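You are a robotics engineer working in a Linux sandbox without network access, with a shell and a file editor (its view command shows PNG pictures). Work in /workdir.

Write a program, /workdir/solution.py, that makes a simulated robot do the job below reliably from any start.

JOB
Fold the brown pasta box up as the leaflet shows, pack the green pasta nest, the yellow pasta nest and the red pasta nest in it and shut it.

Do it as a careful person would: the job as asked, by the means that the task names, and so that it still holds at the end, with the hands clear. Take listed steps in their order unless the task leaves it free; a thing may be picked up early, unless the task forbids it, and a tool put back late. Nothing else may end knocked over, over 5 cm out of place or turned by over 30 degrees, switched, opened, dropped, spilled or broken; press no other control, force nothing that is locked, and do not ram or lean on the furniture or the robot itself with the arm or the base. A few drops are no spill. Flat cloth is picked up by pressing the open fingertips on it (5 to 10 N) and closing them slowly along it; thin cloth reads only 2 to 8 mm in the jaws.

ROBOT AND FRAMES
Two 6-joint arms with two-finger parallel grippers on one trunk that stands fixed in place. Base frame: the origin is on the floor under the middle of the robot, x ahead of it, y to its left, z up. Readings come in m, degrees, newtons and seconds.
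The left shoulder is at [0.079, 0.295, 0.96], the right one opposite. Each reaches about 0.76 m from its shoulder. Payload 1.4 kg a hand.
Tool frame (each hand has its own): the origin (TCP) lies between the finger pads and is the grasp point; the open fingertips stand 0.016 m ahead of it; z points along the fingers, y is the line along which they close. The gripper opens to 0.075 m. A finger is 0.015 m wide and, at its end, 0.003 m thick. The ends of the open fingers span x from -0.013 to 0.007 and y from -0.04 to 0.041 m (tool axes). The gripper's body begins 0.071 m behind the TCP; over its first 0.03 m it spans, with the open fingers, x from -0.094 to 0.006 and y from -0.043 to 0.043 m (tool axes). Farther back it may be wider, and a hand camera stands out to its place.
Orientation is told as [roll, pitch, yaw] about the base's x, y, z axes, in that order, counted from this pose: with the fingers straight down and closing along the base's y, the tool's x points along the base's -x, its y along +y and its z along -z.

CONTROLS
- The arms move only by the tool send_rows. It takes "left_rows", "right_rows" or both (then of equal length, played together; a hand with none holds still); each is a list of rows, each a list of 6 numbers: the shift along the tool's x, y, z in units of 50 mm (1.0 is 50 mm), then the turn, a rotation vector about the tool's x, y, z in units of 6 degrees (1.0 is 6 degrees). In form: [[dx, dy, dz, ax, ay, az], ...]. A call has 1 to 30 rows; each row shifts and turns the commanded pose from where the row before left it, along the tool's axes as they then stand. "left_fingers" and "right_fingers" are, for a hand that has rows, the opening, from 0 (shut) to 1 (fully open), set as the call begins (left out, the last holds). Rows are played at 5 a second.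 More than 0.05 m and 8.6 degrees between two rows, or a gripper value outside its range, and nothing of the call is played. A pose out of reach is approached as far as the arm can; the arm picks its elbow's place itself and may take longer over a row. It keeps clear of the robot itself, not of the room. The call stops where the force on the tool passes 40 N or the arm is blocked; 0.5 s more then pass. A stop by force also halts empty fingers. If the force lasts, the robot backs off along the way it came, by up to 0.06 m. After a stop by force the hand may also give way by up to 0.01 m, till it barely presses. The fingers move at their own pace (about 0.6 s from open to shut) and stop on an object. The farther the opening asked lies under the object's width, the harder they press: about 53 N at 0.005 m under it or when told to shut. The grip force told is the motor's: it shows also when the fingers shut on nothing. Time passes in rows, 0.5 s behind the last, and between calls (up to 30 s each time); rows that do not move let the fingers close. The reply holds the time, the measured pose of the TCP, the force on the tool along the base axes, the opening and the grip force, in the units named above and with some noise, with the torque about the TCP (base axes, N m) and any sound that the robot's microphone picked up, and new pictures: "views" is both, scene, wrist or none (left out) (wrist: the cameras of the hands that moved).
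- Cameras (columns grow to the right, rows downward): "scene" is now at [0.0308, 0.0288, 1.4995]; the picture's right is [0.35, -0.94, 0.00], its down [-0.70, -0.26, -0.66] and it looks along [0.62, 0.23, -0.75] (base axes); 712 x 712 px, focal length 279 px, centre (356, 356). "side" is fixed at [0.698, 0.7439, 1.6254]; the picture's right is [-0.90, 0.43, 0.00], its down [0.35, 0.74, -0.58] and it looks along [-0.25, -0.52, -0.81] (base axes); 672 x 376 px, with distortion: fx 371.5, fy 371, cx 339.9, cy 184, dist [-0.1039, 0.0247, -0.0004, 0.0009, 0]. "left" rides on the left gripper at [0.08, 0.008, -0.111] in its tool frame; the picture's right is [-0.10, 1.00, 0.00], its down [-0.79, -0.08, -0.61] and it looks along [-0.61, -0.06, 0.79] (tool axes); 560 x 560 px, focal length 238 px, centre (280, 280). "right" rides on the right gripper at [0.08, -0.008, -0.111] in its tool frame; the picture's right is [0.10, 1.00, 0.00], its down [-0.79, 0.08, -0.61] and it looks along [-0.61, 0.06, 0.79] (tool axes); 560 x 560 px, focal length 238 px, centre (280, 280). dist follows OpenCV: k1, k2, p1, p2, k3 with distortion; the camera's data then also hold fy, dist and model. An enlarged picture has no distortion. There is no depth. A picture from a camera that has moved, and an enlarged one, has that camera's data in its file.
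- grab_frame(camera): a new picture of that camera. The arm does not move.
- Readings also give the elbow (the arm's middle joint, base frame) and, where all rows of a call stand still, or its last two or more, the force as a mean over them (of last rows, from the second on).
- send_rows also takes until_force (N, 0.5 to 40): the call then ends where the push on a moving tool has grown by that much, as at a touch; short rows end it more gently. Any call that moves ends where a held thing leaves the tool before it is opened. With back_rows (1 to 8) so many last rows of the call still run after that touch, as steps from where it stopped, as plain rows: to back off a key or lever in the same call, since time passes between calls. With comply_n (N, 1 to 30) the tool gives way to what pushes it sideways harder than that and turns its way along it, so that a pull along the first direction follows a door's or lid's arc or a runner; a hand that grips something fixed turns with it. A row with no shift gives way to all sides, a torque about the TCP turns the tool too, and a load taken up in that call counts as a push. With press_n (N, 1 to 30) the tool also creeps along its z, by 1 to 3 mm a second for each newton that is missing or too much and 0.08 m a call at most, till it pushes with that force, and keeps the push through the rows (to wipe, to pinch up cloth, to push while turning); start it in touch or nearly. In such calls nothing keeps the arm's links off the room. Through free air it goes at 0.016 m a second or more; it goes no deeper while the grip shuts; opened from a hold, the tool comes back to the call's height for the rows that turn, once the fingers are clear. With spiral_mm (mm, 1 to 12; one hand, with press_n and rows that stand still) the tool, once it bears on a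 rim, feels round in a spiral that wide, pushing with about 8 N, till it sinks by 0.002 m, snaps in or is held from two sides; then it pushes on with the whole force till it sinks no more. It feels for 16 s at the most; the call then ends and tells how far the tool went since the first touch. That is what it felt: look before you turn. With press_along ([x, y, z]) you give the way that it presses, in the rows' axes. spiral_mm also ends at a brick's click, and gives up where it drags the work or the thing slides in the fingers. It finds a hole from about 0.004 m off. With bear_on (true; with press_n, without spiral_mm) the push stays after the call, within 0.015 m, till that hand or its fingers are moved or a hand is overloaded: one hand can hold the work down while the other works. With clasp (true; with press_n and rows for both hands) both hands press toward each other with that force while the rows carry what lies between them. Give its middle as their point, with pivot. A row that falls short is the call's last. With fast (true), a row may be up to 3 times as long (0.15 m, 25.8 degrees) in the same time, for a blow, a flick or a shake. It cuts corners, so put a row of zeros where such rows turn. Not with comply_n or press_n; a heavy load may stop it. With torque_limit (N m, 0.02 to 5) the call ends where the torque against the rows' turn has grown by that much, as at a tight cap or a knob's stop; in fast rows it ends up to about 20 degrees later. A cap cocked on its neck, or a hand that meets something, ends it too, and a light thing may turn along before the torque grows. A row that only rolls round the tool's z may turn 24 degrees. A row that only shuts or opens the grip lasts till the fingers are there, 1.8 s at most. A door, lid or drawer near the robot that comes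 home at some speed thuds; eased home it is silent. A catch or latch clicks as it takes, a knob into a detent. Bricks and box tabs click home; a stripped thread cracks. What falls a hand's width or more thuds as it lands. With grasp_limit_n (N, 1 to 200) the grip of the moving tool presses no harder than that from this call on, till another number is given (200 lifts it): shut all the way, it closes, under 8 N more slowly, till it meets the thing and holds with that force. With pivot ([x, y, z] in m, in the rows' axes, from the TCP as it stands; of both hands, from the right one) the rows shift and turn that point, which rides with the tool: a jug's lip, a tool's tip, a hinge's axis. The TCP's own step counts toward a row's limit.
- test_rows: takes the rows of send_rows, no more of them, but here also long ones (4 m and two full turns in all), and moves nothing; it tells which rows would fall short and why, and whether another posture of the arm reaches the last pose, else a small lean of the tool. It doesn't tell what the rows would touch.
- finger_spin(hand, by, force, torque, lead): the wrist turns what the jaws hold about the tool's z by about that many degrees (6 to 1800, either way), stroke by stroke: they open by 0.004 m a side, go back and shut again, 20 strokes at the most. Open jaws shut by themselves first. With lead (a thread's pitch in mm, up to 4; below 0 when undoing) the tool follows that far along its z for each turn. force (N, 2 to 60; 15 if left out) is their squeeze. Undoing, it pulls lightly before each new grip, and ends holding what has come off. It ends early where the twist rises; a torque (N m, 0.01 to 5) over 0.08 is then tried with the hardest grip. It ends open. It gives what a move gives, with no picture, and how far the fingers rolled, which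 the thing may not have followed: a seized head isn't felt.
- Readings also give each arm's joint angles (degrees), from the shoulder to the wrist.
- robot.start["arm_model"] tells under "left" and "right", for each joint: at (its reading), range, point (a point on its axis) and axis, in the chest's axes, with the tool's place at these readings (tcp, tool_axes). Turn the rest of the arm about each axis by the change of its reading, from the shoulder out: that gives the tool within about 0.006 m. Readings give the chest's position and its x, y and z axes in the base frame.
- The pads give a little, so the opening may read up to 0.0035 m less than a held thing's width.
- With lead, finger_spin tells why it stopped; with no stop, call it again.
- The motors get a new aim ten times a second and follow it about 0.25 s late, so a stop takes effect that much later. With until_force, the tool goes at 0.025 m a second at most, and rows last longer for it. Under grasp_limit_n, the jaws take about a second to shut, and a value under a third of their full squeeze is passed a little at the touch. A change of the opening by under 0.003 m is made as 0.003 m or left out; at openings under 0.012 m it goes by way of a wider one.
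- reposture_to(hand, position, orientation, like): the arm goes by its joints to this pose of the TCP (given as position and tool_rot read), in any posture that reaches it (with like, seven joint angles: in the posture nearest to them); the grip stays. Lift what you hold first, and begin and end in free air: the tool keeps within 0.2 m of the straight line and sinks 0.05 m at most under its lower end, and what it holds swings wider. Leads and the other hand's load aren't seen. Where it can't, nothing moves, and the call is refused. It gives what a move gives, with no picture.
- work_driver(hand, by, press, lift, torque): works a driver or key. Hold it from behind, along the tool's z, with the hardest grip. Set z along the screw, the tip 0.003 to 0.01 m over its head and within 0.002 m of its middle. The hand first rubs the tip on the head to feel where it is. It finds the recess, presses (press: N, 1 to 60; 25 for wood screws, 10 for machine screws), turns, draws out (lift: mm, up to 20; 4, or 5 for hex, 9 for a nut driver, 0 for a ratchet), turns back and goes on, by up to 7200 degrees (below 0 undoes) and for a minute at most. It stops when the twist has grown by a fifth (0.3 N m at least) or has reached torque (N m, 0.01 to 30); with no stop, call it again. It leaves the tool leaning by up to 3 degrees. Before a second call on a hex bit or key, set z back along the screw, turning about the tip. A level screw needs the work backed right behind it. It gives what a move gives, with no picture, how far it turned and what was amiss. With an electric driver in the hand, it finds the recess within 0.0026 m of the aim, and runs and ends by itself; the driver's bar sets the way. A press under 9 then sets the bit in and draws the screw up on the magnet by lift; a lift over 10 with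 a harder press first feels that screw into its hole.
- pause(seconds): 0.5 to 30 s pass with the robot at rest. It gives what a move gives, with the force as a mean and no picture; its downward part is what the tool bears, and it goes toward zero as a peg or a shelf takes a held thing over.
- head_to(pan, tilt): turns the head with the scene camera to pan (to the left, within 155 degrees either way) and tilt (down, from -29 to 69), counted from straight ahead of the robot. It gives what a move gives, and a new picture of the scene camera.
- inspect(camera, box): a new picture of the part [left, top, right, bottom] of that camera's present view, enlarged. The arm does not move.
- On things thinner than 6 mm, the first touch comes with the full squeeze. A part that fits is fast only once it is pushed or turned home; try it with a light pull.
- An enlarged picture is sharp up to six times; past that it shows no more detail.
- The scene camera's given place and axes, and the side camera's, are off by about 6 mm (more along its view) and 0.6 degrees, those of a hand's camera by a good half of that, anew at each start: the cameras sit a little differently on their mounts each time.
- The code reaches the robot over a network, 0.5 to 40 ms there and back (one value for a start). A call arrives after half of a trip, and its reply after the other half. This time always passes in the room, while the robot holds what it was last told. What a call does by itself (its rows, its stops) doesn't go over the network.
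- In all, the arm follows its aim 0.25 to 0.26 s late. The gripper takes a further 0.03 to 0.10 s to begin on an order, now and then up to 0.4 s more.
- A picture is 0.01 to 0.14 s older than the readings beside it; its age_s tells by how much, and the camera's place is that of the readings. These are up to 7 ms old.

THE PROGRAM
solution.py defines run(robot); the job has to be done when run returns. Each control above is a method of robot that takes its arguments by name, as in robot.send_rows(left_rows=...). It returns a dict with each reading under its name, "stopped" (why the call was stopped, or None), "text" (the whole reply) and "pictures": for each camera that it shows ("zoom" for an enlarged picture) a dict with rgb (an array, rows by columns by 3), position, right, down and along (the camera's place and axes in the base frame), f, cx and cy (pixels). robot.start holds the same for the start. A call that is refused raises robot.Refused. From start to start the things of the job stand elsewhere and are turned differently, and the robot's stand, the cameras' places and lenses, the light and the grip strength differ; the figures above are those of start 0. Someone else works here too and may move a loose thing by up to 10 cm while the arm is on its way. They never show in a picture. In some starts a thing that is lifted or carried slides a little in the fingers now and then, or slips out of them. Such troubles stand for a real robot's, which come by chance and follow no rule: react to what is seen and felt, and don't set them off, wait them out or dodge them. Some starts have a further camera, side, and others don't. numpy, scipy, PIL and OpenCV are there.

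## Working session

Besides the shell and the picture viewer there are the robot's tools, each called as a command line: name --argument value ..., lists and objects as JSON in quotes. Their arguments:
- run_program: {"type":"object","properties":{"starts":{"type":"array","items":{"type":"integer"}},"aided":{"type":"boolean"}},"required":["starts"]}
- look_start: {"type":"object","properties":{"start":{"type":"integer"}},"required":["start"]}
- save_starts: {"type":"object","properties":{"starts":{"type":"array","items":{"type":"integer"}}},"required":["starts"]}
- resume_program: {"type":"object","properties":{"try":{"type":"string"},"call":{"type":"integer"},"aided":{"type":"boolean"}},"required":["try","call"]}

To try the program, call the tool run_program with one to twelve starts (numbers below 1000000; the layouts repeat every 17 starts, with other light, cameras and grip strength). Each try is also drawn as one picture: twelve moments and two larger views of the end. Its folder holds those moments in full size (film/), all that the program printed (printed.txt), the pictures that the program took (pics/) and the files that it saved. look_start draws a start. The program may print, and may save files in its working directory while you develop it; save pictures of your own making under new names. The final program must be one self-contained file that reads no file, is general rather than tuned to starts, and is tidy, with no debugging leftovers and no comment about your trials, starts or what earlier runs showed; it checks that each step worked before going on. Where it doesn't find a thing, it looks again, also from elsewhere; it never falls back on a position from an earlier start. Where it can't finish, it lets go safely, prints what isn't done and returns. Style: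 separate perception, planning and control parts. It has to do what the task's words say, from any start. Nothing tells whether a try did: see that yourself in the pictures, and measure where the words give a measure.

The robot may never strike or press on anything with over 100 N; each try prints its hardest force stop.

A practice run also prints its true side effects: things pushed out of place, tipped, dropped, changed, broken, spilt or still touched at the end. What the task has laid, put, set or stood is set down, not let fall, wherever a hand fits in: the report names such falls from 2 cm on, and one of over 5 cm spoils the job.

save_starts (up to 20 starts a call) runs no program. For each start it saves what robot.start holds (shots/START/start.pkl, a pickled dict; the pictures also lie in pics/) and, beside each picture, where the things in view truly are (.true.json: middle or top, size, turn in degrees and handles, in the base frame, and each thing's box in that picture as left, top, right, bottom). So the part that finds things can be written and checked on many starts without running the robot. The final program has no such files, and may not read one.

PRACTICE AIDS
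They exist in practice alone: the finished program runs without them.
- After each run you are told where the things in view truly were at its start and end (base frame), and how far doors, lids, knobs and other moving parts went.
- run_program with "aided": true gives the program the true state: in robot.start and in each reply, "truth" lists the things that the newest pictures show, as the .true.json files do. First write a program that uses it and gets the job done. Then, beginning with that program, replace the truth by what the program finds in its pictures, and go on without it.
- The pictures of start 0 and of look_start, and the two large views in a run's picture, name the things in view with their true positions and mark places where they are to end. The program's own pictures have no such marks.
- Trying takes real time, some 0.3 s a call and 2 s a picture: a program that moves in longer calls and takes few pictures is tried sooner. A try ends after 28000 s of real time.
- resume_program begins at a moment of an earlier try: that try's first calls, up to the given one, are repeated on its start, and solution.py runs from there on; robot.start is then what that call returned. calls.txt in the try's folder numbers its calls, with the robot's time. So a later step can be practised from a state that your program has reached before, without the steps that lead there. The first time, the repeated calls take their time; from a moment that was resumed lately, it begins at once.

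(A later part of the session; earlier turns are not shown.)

```bash
cd /workdir; wc -l src/*.py; ls
```

```text
   128 src/a_math.py
   177 src/b_shapes.py
   147 src/c_arm.py
   286 src/d_vision.py
   125 src/d_w_table.py
    68 src/d_x_calib.py
   110 src/d_y_eyes.py
   437 src/e_plan.py
   234 src/f_steps.py
    92 src/g_rig.py
   269 src/h_hands.py
   234 src/i_job.py
  2307 total
__pycache__
dev
last.sh
lid.sh
log.txt
mk.sh
pics
runs
shots
show.sh
solution.py
src
start0
v.sh
```

```bash
cd /workdir; cat src/f_steps.py src/i_job.py
```

```text
# ======================================================================================
# Planning: the steps of the leaflet
# ======================================================================================
# Each function gives the ways to hold the box, then the ways to make each stroke that is still needed.
# A flat panel is first nudged up by friction on its edge. Then its crease is broken, and at last set by folding it
# far past its place, for it keeps only a little over half of its fold.

SIDES = ['left side', 'right side']
FRONT = ['front wall', 'wall top', 'inner wall']
LID = ['back wall', 'lid', 'flap']
LOCKED = dict.fromkeys(SIDES + ['left front ear', 'right front ear'], 89) | dict(zip(FRONT, (90, 81, 98)))
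KEPT = 0.58
AJAR = 58
NUDGE_LEANS = {-14: 0, -10: 0.3, -5: 2.5}
BREAK_LEANS = {0: 0.4, 8: 0.1, 16: 0}
SET_LEANS = {0: 0.1, 8: 0, 16: 0}
NEST_PLACES = [(-46, -18), (46, -18), (0, 37)]


def bent(box, names, rows):
    return [box.folded(dict(zip(names, row))) for row in np.reshape(rows, (len(rows), -1))]


def edge_points(name, spread):
    panel = PANELS[name]
    edge = panel.crease + panel.outward * panel.length
    return [(*(edge + panel.axis * along)[:2], abs(along) / 120) for along in (-spread, 0, spread)]


def stiff_crease_strokes(box, name, top, depth):
    """The strokes that fold a side or a wing to top."""
    now, lever, points, touched = box.angles[name], PANELS[name].length - 1, edge_points(name, 22), family(name)
    strokes = []
    if now < 6:
        angles = np.array([0, 0, 4, 8, 13, 18, 24, 30])
        lifts = np.r_[-6, (40 + 9 * angles[1:]) / lever]
        strokes.append(pushing(bent(box, [name], angles), name, points, 0, lifts, 17, NUDGE_LEANS, touched).meant('nudge', {name: 11}))
    if now < 33:
        angles = np.r_[max(now, 9), np.linspace(max(now, 9), 76, 7)]
        lifts = np.interp(angles - angles[0], [0, 19, 53, 67], [0, 390, 390, 280]) / lever
        inward = np.r_[0, np.interp(angles[1:], [10, 50, 76], [9.5, 6.5, 4])]
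        strokes.append(pushing(bent(box, [name], angles), name, points, 5.5, lifts, inward, BREAK_LEANS, touched).meant('push', {name: 42}))
    angles = np.linspace(max(now, 42) - 7, top, 8)
    lifts = np.interp(angles - angles[0], [15, 55, 105], [0, 130, 200]) / (lever - depth)
    last = pushing(bent(box, [name], angles), name, points, depth, lifts, 0, SET_LEANS, touched)
    return strokes + [last.meant('set', {name: max(now, KEPT * top - 2)})]


def weak_crease_strokes(box, name, points, top):
    """A nudge for the wall top or the flap, and a push that folds it to top, by the far edge of what hangs on it."""
    touched, now = family(name), max(box.angles[name], 11)
    nudge = pushing(bent(box, [name], [0, 0, 4, 9, 17, 27, 38, 49]), touched[-1], points, 0, [-6, 1, 1.2, 1.6, 2.5, 3.6, 4.5, 4.8],
                    [14, 14, 14, 14, 14, 13, 11, 9], NUDGE_LEANS, touched)
    push = pushing(bent(box, [name], np.r_[now, np.linspace(now, top, 7)]), touched[-1], points, 7, [0, 0, 2, 4, 4.5, 4, 3, 2.5],
                   [0, 4, 4, 3, 2, 0, 0, 0], BREAK_LEANS, touched)
    return nudge.meant('nudge', {name: 18}), push.meant('push', {name: 52})


def laying_hold(box, chain, name, top, spots, force):
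    """Ways to lay a chain of panels flat, and hold it there while the named crease is folded to top."""
    boxes = bent(box, chain, np.outer([1, 0.5, 0], [box.angles[each] for each in chain]))
    return pressing(boxes + [boxes[-1].folded({name: top})], chain[-1], spots, -force * Z)


def side_ways(box, name, top):
    way = PANELS[name].outward[0]
    spots = [(-way * x, y, abs(x - 10) / 150) for x in (-10, 20, 50) for y in (-45, 0, 45)]
    return pressing(bent(box, [name], [0, top]), 'base', spots, -20 * Z), *stiff_crease_strokes(box, name, top, 15)


def ear_ways(box, name, top):
    now, panel = box.angles[name], PANELS[name]
    way, end = np.sign(panel.crease[:2])
    upright, point = box.folded({panel.parent: 88}), (way * 100, end * 115)
    spots = [(x, y, 0) for x in (-45, 0, 45) for y in (-40, 0, 40)] + [(x, -end * y, 0.1) for x in (-45, 0, 45) for y in (110, 160)]
    strokes = []
    if now < 33:
        angles = np.r_[-22, np.linspace(0, 80, 7)]
        forces = np.interp(angles, [0, 25, 60, 80], [0, 3, 3, 1])
        strokes.append(sweeping(bent(upright, [name], angles), name, point, 16, forces, 4).meant('push', {name: 40}))
    angles = np.linspace(max(now, 40) - 18, top, 10)
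    forces = np.interp(angles - angles[0], [18, 53, 133], [0, 1, 2.5])
    strokes.append(sweeping(bent(upright, [name], angles), name, point, 19, forces, 10).meant('set', {name: KEPT * top}))
    return pressing(bent(box, [name], [0, top]), 'base', spots, -12 * Z), *strokes


def top_ways(box):
    """The crease under the wall top is broken while the front wall is held flat, for the ears would give way to its stiffness."""
    flat = box.folded({'front wall': 0, 'wall top': box.angles['wall top'] + box.angles['inner wall'], 'inner wall': 0})
    nudge, push = weak_crease_strokes(flat, 'wall top', [(x, -181, 0.1) for x in (-48, 48)] + edge_points('inner wall', 18), 110)
    spots = [(x, y, (y + 96) / 60) for x in (-70, -14, 0, 14, 70) for y in (-87, -96)]
    return laying_hold(box, FRONT[:1], 'wall top', 110, spots, 19), *([nudge] if flat.angles['wall top'] < 4 else []), push


def front_ways(box):
    """The front wall is raised by the inner wall, which is held by its faces."""
    wall, top, inner = (box.angles[name] for name in FRONT)
    walls, slopes = np.linspace(wall, 88, 8), np.linspace(np.clip(wall + top + inner, 68, 100), 124, 8)
    boxes = bent(box, FRONT[:2], np.c_[walls, slopes - walls - inner])
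    forces = np.array([shape.panel('front wall')[:3, 2] for shape in boxes]) * np.c_[[0, 3, 4.5, 4.5, 4.5, 4, 3, 2]]
    spots = [(x, y, abs(x) / 150 + max(y - 50, 0) / 150) for x in (-60, -30, 0, 30, 60) for y in (30, 50, 68)]
    hoist = pinching(boxes, 'inner wall', CARD, 70, forces).meant('hoist', {'front wall': 46})
    return pressing(bent(box, FRONT[:1], [0, 90]), 'base', spots, -16 * Z), hoist


def prop_ways(box, name):
    """A side that has sagged as its ears were folded is stood upright again."""
    return None, lugging([box], name, CARD)


def roll_ways(box):
    """The inner wall is rolled over the ears, unless it hangs down inside already, and is squeezed home."""
    now, over = np.array([box.angles[name] for name in FRONT]), (87, 82 - box.angles['inner wall'], box.angles['inner wall'])
    shapes = np.vstack([np.linspace(now, over, 4), [(88, 80, inner) for inner in (14, 24, 34, 45, 56)]])
    forces = np.r_[[4 * (now.sum() > 130)] * 4, 3, 5, 6, 6, 5]
    manner, first = ('squeeze', -1) if now.sum() > 235 else ('roll', 0)
    roll = rolling(bent(box, FRONT, shapes[first:]), 'inner wall', -167, -np.outer(forces[first:], Z), 62)
    spots = [(x, y, abs(x) / 150) for x in (-30, 0, 30) for y in (50, 100, 140)]
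    return pressing(bent(box, FRONT, [(50, 0, 0), (90, 90, 0)]), 'base', spots, -14 * Z), roll.meant(manner, LOCKED)


def wing_ways(box, name, top):
    way = PANELS[name].outward[0]
    spots = [(-way * x, y, abs(x - 10) / 150) for x in (-10, 20, 50) for y in (160, 195, 230)]
    return laying_hold(box, LID[:2], name, top, spots, 20), *stiff_crease_strokes(box.folded({'back wall': 0, 'lid': 0}), name, top, 10)


def flap_ways(box, top):
    """The flap is nudged if it is flat, and else folded to top."""
    nudge, push = weak_crease_strokes(box.folded({'back wall': 0, 'lid': 0}), 'flap', edge_points('flap', 35), top)
    spots = [(x, y, abs(x) / 150 + (205 - y) / 200) for x in (-35, 0, 35) for y in (160, 180, 205)]
    return laying_hold(box, LID[:2], 'flap', 100, spots, 18), nudge if box.angles['flap'] < 11 else push


def base_hold(box):
    spots = [(x, y, abs(x) / 150) for x in (-60, -30, 0, 30, 60) for y in (-40, -25)]
    return pressing([box, box.folded({'back wall': 88, 'lid': 27})], 'base', spots, -16 * Z)


def back_ways(box, manner):
    """The back wall is raised, with the lid, by a finger under the flap's edge."""
    wall, lid, flap = (box.angles[name] for name in LID)
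    # back wall, lid, how much more the flap bends, and the fingers' lean
    if flap < 35:
        rows = [(5, 3, 2, 33), (11, 8, 4, 37), (19, 15, 6, 40), (28, 24, 8, 41), (38, 32, 8, 41), (50, 32, 8, 40), (62, 30, 8, 38),
                (75, 28, 8, 35), (88, 26, 8, 32)]
    else:
        rows = [(12, 4, 5, 36), (24, 6, 5, 41), (36, 8, 5, 41), (48, 10, 5, 41), (59, 12, 5, 40), (70, 14, 5, 38), (80, 17, 5, 35),
                (90, 22, 5, 32)]
    rows = np.array([(wall, lid, 0, 30)] + [row for row in rows if row[0] + row[1] > wall + lid + 5]) + [0, 0, flap, 0]
    boxes, path, forces = bent(box, LID, rows[:, :3]), [], []
    for shape, lean in zip(boxes, rows[:, 3]):
        frame, fingers = inverse(box.frame) @ shape.panel('flap'), np.array([0, -sind(lean), -cosd(lean)])
        path.append((place(frame, (0, 308.5, 0)) + 9 * (fingers if fingers @ frame[:3, 2] < 0 else -frame[:3, 1]))[1:])
        forces.append(0.6 * unit([-path[-1][1], path[-1][0] - 76.5]))
    lift = tracing(boxes, path, rows[:, 3], forces, -1, family('back wall'), (-30, 0, 30))
    return base_hold(box), lift.meant(manner, zip(LID, (40, 6)))


def lay_ways(box):
    spots = [(x, y, abs(x) / 100 + (y - 170) / 200) for x in (-30, 0, 30) for y in (170, 190, 220)]
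    shapes = np.outer(np.linspace(1, 0, 5), [box.angles[name] for name in LID[:2]])
    return base_hold(box), pressing(bent(box, LID[:2], shapes), 'lid', spots, -4 * Z).meant('lay', zip(LID, (3, 3)))


def packing_ways(box, foot):
    """The free place that is farthest from the robot is filled first, so that the hand need not reach over a nest."""
    free = [place(box.frame, (*spot, CARD)) for spot in NEST_PLACES
            if all(np.linalg.norm(np.subtract(spot, taken)) > 2 * NEST_RADIUS + 3 for taken in box.nests.values())]
    if not free:
        raise Trouble('no place is left in the box')
    ends = [(*end, 1.2 * rank) for rank, end in enumerate(sorted(free, key=lambda end: -np.hypot(*end[:2])))]
    return None, carrying(box, foot, ends, box.frame[2, 3] + WALL + 16, (0, 12, 20, 27, 34, 40, 46)).meant('carry')


def fetching_ways(box, foot, ends, short):
    return None, carrying(box, foot, ends, foot[2] + 14, (27, 34, 40, 46, 50, 53, 56, 58), short).meant('carry')


def flap_edge(box):
    return place(box.panel('flap'), (0, 308.5, 0))


def lid_push(box):
    """The leading finger of the open hand lays the lid over, and the other one comes to stand behind the back wall.

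    A lid that is folded already would jam its wings on the ears, unless that other finger stands the wall up first.
    """
    wall, lid, flap = (box.angles[name] for name in LID)
    # back wall, lid, how far up the lid the leading fingertip lies, its force and the fingers' lean
    if lid < 42:
        rows = [(wall - 4, lid - 3, 100, 0, 50), (56, 8, 90, 1, 46), (70, 10, 80, 1.5, 42), (82, 13, 72, 2, 40), (90, 20, 68, 3, 38),
                (90, 34, 66, 4, 38), (90, 46, 66, 5, 38)]
    else:
        rows = [(wall - 4, lid - 5, 72, 0, 64), (56, 52, 71, 1, 64), (63, 53, 70, 3, 63), (70, 53, 69, 4, 57), (77, 53, 68, 4.5, 51),
                (84, 54, 67, 4.5, 45), (90, 55, 66, 4.5, 39)]
    rows = np.array(rows + [(90, AJAR, 65, 4.5, 38), (90, 60, 65, 5, 37), (90, 64, 64, 5.5, 36), (90, 68, 62, 6, 35), (90, 74, 61, 11, 35),
                            (90, 80, 60, 16, 34), (90, 86, 60, 16, 31), (90, 90, 60, 12, 28)])
    rows[1:, :2] = np.maximum(rows[1:, :2], rows[0, :2])
    boxes = [shape.folded({'flap': max(flap, 100 * (shape.angles['lid'] > 62))}) for shape in bent(box, LID[:2], rows[:, :2])]
    frames = inverse(box.frame) @ np.array([shape.panel('lid') for shape in boxes])
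    path = place(frames, PANELS['lid'].crease * Y) + frames[:, :3, 1] * rows[:, 2:3]
    push = tracing(boxes, path[:, 1:], rows[:, 4], frames[:, 1:3, 2] * rows[:, 3:4], -1, family('back wall'), spins=(-90, 90))
    leading = np.sign(push.tools[:, 0, :3, 1] @ -box.frame[:3, 1])[:, None] * FULL_GAP / 2 * Y
    push.tools, push.spots, push.gap = push.tools @ pose(-leading)[:, None], push.spots + leading, FULL_GAP
    return push.meant('shut', zip(LID, (90, 90, 85)))


def shutting_ways(box):
    """One hand lays the lid over. The other backs the front wall, and then tucks the flap in behind it."""
    back = tracing(bent(box, LID[:2], [(90, 30), (90, 45), (90, AJAR)]), [(-79, 35)] * 3, [0] * 3, [(1.5, 0)] * 3, 1, FRONT,
                   extras={8: 0.2, 16: 0.1, 24: 0, 32: 0, 40: 0.1}, spins=range(-135, 136, 45))
    flap = box.angles['flap']
    rows = np.array([(AJAR, flap, 0), (AJAR, max(flap, 66), 1), (AJAR, max(flap, 80), 2), (AJAR, 94, 3.5), (60, 102, 4.5), (64, 105, 4.5),
                     (68, 105, 4.5), (69, 105, 4.5), (69, 105, 4.5)])
    boxes = bent(box.folded({'back wall': 90}), LID[1:], rows[:, :2])
    path = np.maximum(place(inverse(box.frame), np.array([flap_edge(shape) for shape in boxes]))[:, 1:] - [0, 12], [-np.inf, WALL + 8])
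    tuck = tracing(boxes, path, [0] * len(rows), rows[:, 2:] * [1, 0], 1, FRONT + LID, extras={0: 0, 5: 0.05, 10: 0.4},
                   spins=(-100, -90, -80, 80, 90, 100))
    return lid_push(box), back, tuck


def handles(box):
    """The standing walls by which the box can be held, and how thick they are."""
    return {name: CARD for name in SIDES if box.angles[name] > 60} | ({'front wall': 9.2} if box.angles['inner wall'] > 75 else {})


def moving_ways(boxes):
    """Ways to bring the box along a path: by a standing wall, or else with a finger on the blank."""
    spots = [(x, y, np.hypot(x, y - 50) / 100) for x in (-30, 0, 30) for y in (20, 50, 80)]
    force = -6 * Z + 3.5 * unit(boxes[-1].frame[:3, 3] - boxes[0].frame[:3, 3])
    return [lugging(boxes, *wall) for wall in handles(boxes[0]).items()] or [pressing(boxes, 'base', spots, force).meant('slide')]


# ======================================================================================
# The job
# ======================================================================================

EARS = {'left front ear': (136, 68), 'right front ear': (136, 68), 'left back ear': (160, 88), 'right back ear': (160, 88)}
WINGS = ['left wing', 'right wing']


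class Job:
    """Goes through the leaflet, and looks at the result of each step before the next."""

    def __init__(self, robot):
        self.hands = Hands(robot)
        self.eyes = Eyes(self.hands)
        self.table, self.quality, self.loose = None, 0.0, {}

    @property
    def box(self):
        return self.hands.box

    @property
    def locked(self):
        return self.hands.clicks >= 2

    def angle(self, name):
        return self.box.angles[name]

    def steps(self):
        step = functools.partial
        return [('finding the blank', self.prepare),
                *((f'the {name}', step(self.fold, name, side_ways, 140, 72, 140)) for name in SIDES),
                *((f'the {name}', step(self.fold, name, ear_ways, *EARS[name], 172)) for name in EARS),
                ('the front wall', self.front_wall),
                ('the back wall', self.crease_back_wall),
                *((f'the {name}', step(self.fold, name, wing_ways, 157, 87, 170)) for name in WINGS),
                ('the flap', self.flap),
                ('raising the lid', self.raise_lid),
                *((f'packing the {colour} nest', step(self.pack, colour)) for colour in NEST_HUES),
                ('shutting the lid', self.shut)]

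    # Looking

    def prepare(self):
        """Finds the blank, the table and the nests, and how far the arms truly stand from their readings."""
        hands, eyes = self.hands, self.eyes
        hands.go({hand: Arm.REST for hand in HANDS}, FAST)
        for _ in range(3):
            head, hands.box = eyes.find_blank()
            self.chart_table()
            sightings = []
            for hand in HANDS:
                for q in hands.planner.lookouts(hand, self.box, 8, hands.outline(other(hand))):
                    hands.travel(hand, q, FULL_GAP)
                    sightings.append(Sighting(eyes.from_hand(hand), hands.arms[hand], hands.read(hand), hands.aims[hand]))
                hands.park(Arm.REST)
            if agreement(eyes.zoom(self.box.rim(), 45), Box(head.view.frame @ head.relative))[0] > 0.6 * head.quality:
                hands.box, eyes.error = survey(hands.arms, head, sightings, self.box)
                self.quality = head.quality
                self.chart_table()
                self.look_for_nests()
                return
        raise Trouble('the blank does not lie still')

    def chart_table(self):
        self.table = Table(self.eyes.whole(), self.box)
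        self.hands.planner = Planner(self.hands.arms, self.table)

    def look(self, worked=()):
        self.hands.park()
        known = LOCKED if self.locked else {}
        worked = [names for names in worked if names[0] not in known]
        found, self.quality = self.eyes.find_box(self.box.folded(known), worked, self.quality)
        self.hands.box = found.folded(known)

    def look_for_nests(self):
        hints = [(place(block.frame, (*block.outline.mean(0), 0)), np.ptp(block.outline, axis=0).max() / 2 + 50) for block in self.table.low[:1]]
        hints += [(self.box.frame[:3, 3], 130)] * (self.angle('inner wall') > 45)
        found = self.eyes.find_nests(self.table, self.box, hints)
        packed = {colour: place(inverse(self.box.frame), foot)[:2] for colour, foot in found.items() if in_box(self.box, foot)}
        self.hands.box = self.box.holding(packed)
        self.loose = {colour: foot for colour, foot in found.items() if colour not in packed}
        self.mind_nests()

    def mind_nests(self, but=None):
        self.hands.planner.nests = [nest_block(foot) for colour, foot in self.loose.items() if colour != but]

    def check_box(self):
        if agreement(self.eyes.zoom(self.box.rim(), 24), self.box)[0] < 0.5 * self.quality:
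            raise Mishap('the box is not where it was')

    def check_nest(self, colour, hand):
        """How far the nest stands from where it was seen before. From aside, its rings show below its top."""
        rings = self.loose[colour] + 0.7 * NEST_HEIGHT * Z
        seen = find_nests(self.eyes.from_hand(hand), rings, 70).get(colour)
        if seen is None or np.linalg.norm(seen - rings) > 15 + 5 * self.hands.planner.failures:
            raise Mishap(f'the {colour} nest is not where it was')
        return seen - rings

    def gauge_flap(self, hand):
        """How much lower the flap's edge hangs than it should."""
        return np.clip(flap_edge(self.box)[2] - flap_edge(self.eyes.find_lid(hand, self.box))[2], -15, 25)

    # Working

    def attempt(self, plan, worked=(), **looks):
        """Makes the strokes of a plan as far as they go, and looks at what has come of them."""
        hands, before = self.hands, self.box
        try:
            hands.perform(plan, **{'check': self.check_box} | looks)
            hands.park()
            went_well = True
        except Mishap:
            hands.withdraw()
            went_well = False
        self.look(worked)
        changed = np.abs(self.box.rim() - before.rim()).max() > 8 or went_well and not worked
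        hands.planner.failures = 0 if changed else hands.planner.failures + 1

    def arrange(self, ways):
        """A plan for the ways, after the box has been moved to where the arms can carry one out."""
        good = 1.6
        for _ in range(9):
            plan, move = self.hands.planner.placing(self.box, ways, good)
            if plan is None:
                break
            if move is None:
                return plan
            self.attempt([move])
            good = max(good, cost_of(plan))
        raise Trouble('the arms cannot get at it')

    def work(self, ways, worked, **values):
        self.attempt(self.arrange(functools.partial(ways, **values)), worked)

    def until(self, done, ways, worked, **values):
        for _ in range(8):
            if not done():
                self.work(ways, worked, **values)
        if not done():
            raise Trouble('it does not stay folded')

    def fold(self, name, ways, top, least, limit):
        """Folds a panel to top, and farther up to the limit, till it keeps the least angle."""
        parent = PANELS[name].parent
        worked = [(parent, name)] if parent in SIDES else [tuple(LID[:2]), (name,)] if parent == 'lid' else [(name,)]
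        for _ in range(8):
            if self.angle(name) >= least:
                return
            self.work(ways, worked, name=name, top=top)
            if self.angle(name) > 60:
                top = min(top + max(least + 3 - self.angle(name), 0) / KEPT, limit)
        if self.angle(name) < least - 4:
            raise Trouble('it does not stay folded')

    def front_wall(self):
        """Folds the front wall up, its top over and the inner wall down, till both of its tabs have clicked into their slots."""
        worked = [tuple(FRONT)] + [(name,) for name in SIDES]
        for _ in range(12):
            if self.angle('wall top') + self.angle('inner wall') < 38:
                self.work(top_ways, [tuple(FRONT[:2])])
            elif self.angle('front wall') < 30:
                self.work(front_ways, [tuple(FRONT[:2])])
            else:
                for name in SIDES:
                    if self.angle(name) < 76:
                        self.work(prop_ways, [], name=name)
                self.work(roll_ways, worked)
            if self.locked:
                return
        raise Trouble('the tabs do not click home')

    def crease_back_wall(self):
        """Folds the back wall up and lays it back, so that the wings and the flap can be folded against the table."""
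        worked = [tuple(LID[:2]), ('flap',)]
        self.until(lambda: self.angle('flap') > 12, flap_ways, [('flap',)], top=112)
        self.until(lambda: self.angle('back wall') > 25, back_ways, worked, manner='push')
        self.until(lambda: self.angle('back wall') < 15, lay_ways, worked)

    def flap(self):
        self.until(lambda: self.angle('flap') > 44, flap_ways, [tuple(LID[:2]), ('flap',)], top=112)

    def raise_lid(self):
        self.until(lambda: self.angle('back wall') > 34, back_ways, [tuple(LID[:2])], manner='set')

    def pack(self, colour):
        for _ in range(7):
            if colour in self.box.nests:
                return
            if colour in self.loose:
                self.attempt(self.plan_carry(colour), check=functools.partial(self.check_nest, colour))
            self.look_for_nests()
        raise Trouble('the nest is not in the box')

    def plan_carry(self, colour):
        """A plan that packs the nest, or first brings it nearer."""
        self.mind_nests(but=colour)
        planner, foot = self.hands.planner, self.loose[colour]
        packing = functools.partial(packing_ways, foot=foot)
        plan = planner.plan(self.box, packing)
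        if planner.remoteness(foot) < 600 or plan and plan[0].cost < 2.5:
            return self.arrange(packing)
        ends = planner.depots(foot, self.box)
        for short in (0, 5, 9):
            if plan := ends and planner.plan(self.box, functools.partial(fetching_ways, foot=foot, ends=ends, short=short)):
                return plan
        raise Trouble('the nest is out of reach')

    def shut(self):
        for _ in range(4):
            self.attempt(self.arrange(shutting_ways), [tuple(LID[:2]), ('flap',)], gauge=self.gauge_flap)
            if self.angle('back wall') + self.angle('lid') > 172:
                return
        raise Trouble('the lid does not stay shut')

    def let_go(self):
        if self.table is not None:
            self.hands.withdraw()
            with contextlib.suppress(Mishap):
                self.hands.park()


def run(robot):
    job = Job(robot)
    steps = job.steps()
    for done, (_, step) in enumerate(steps):
        try:
            step()
        except (Trouble, Mishap, robot.Refused) as trouble:
            job.let_go()
            print(f'Stopped, as {trouble}. Not done:', ', '.join(name for name, _ in steps[done:]))
            return
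    print('The nests are packed and the box is shut.')
```

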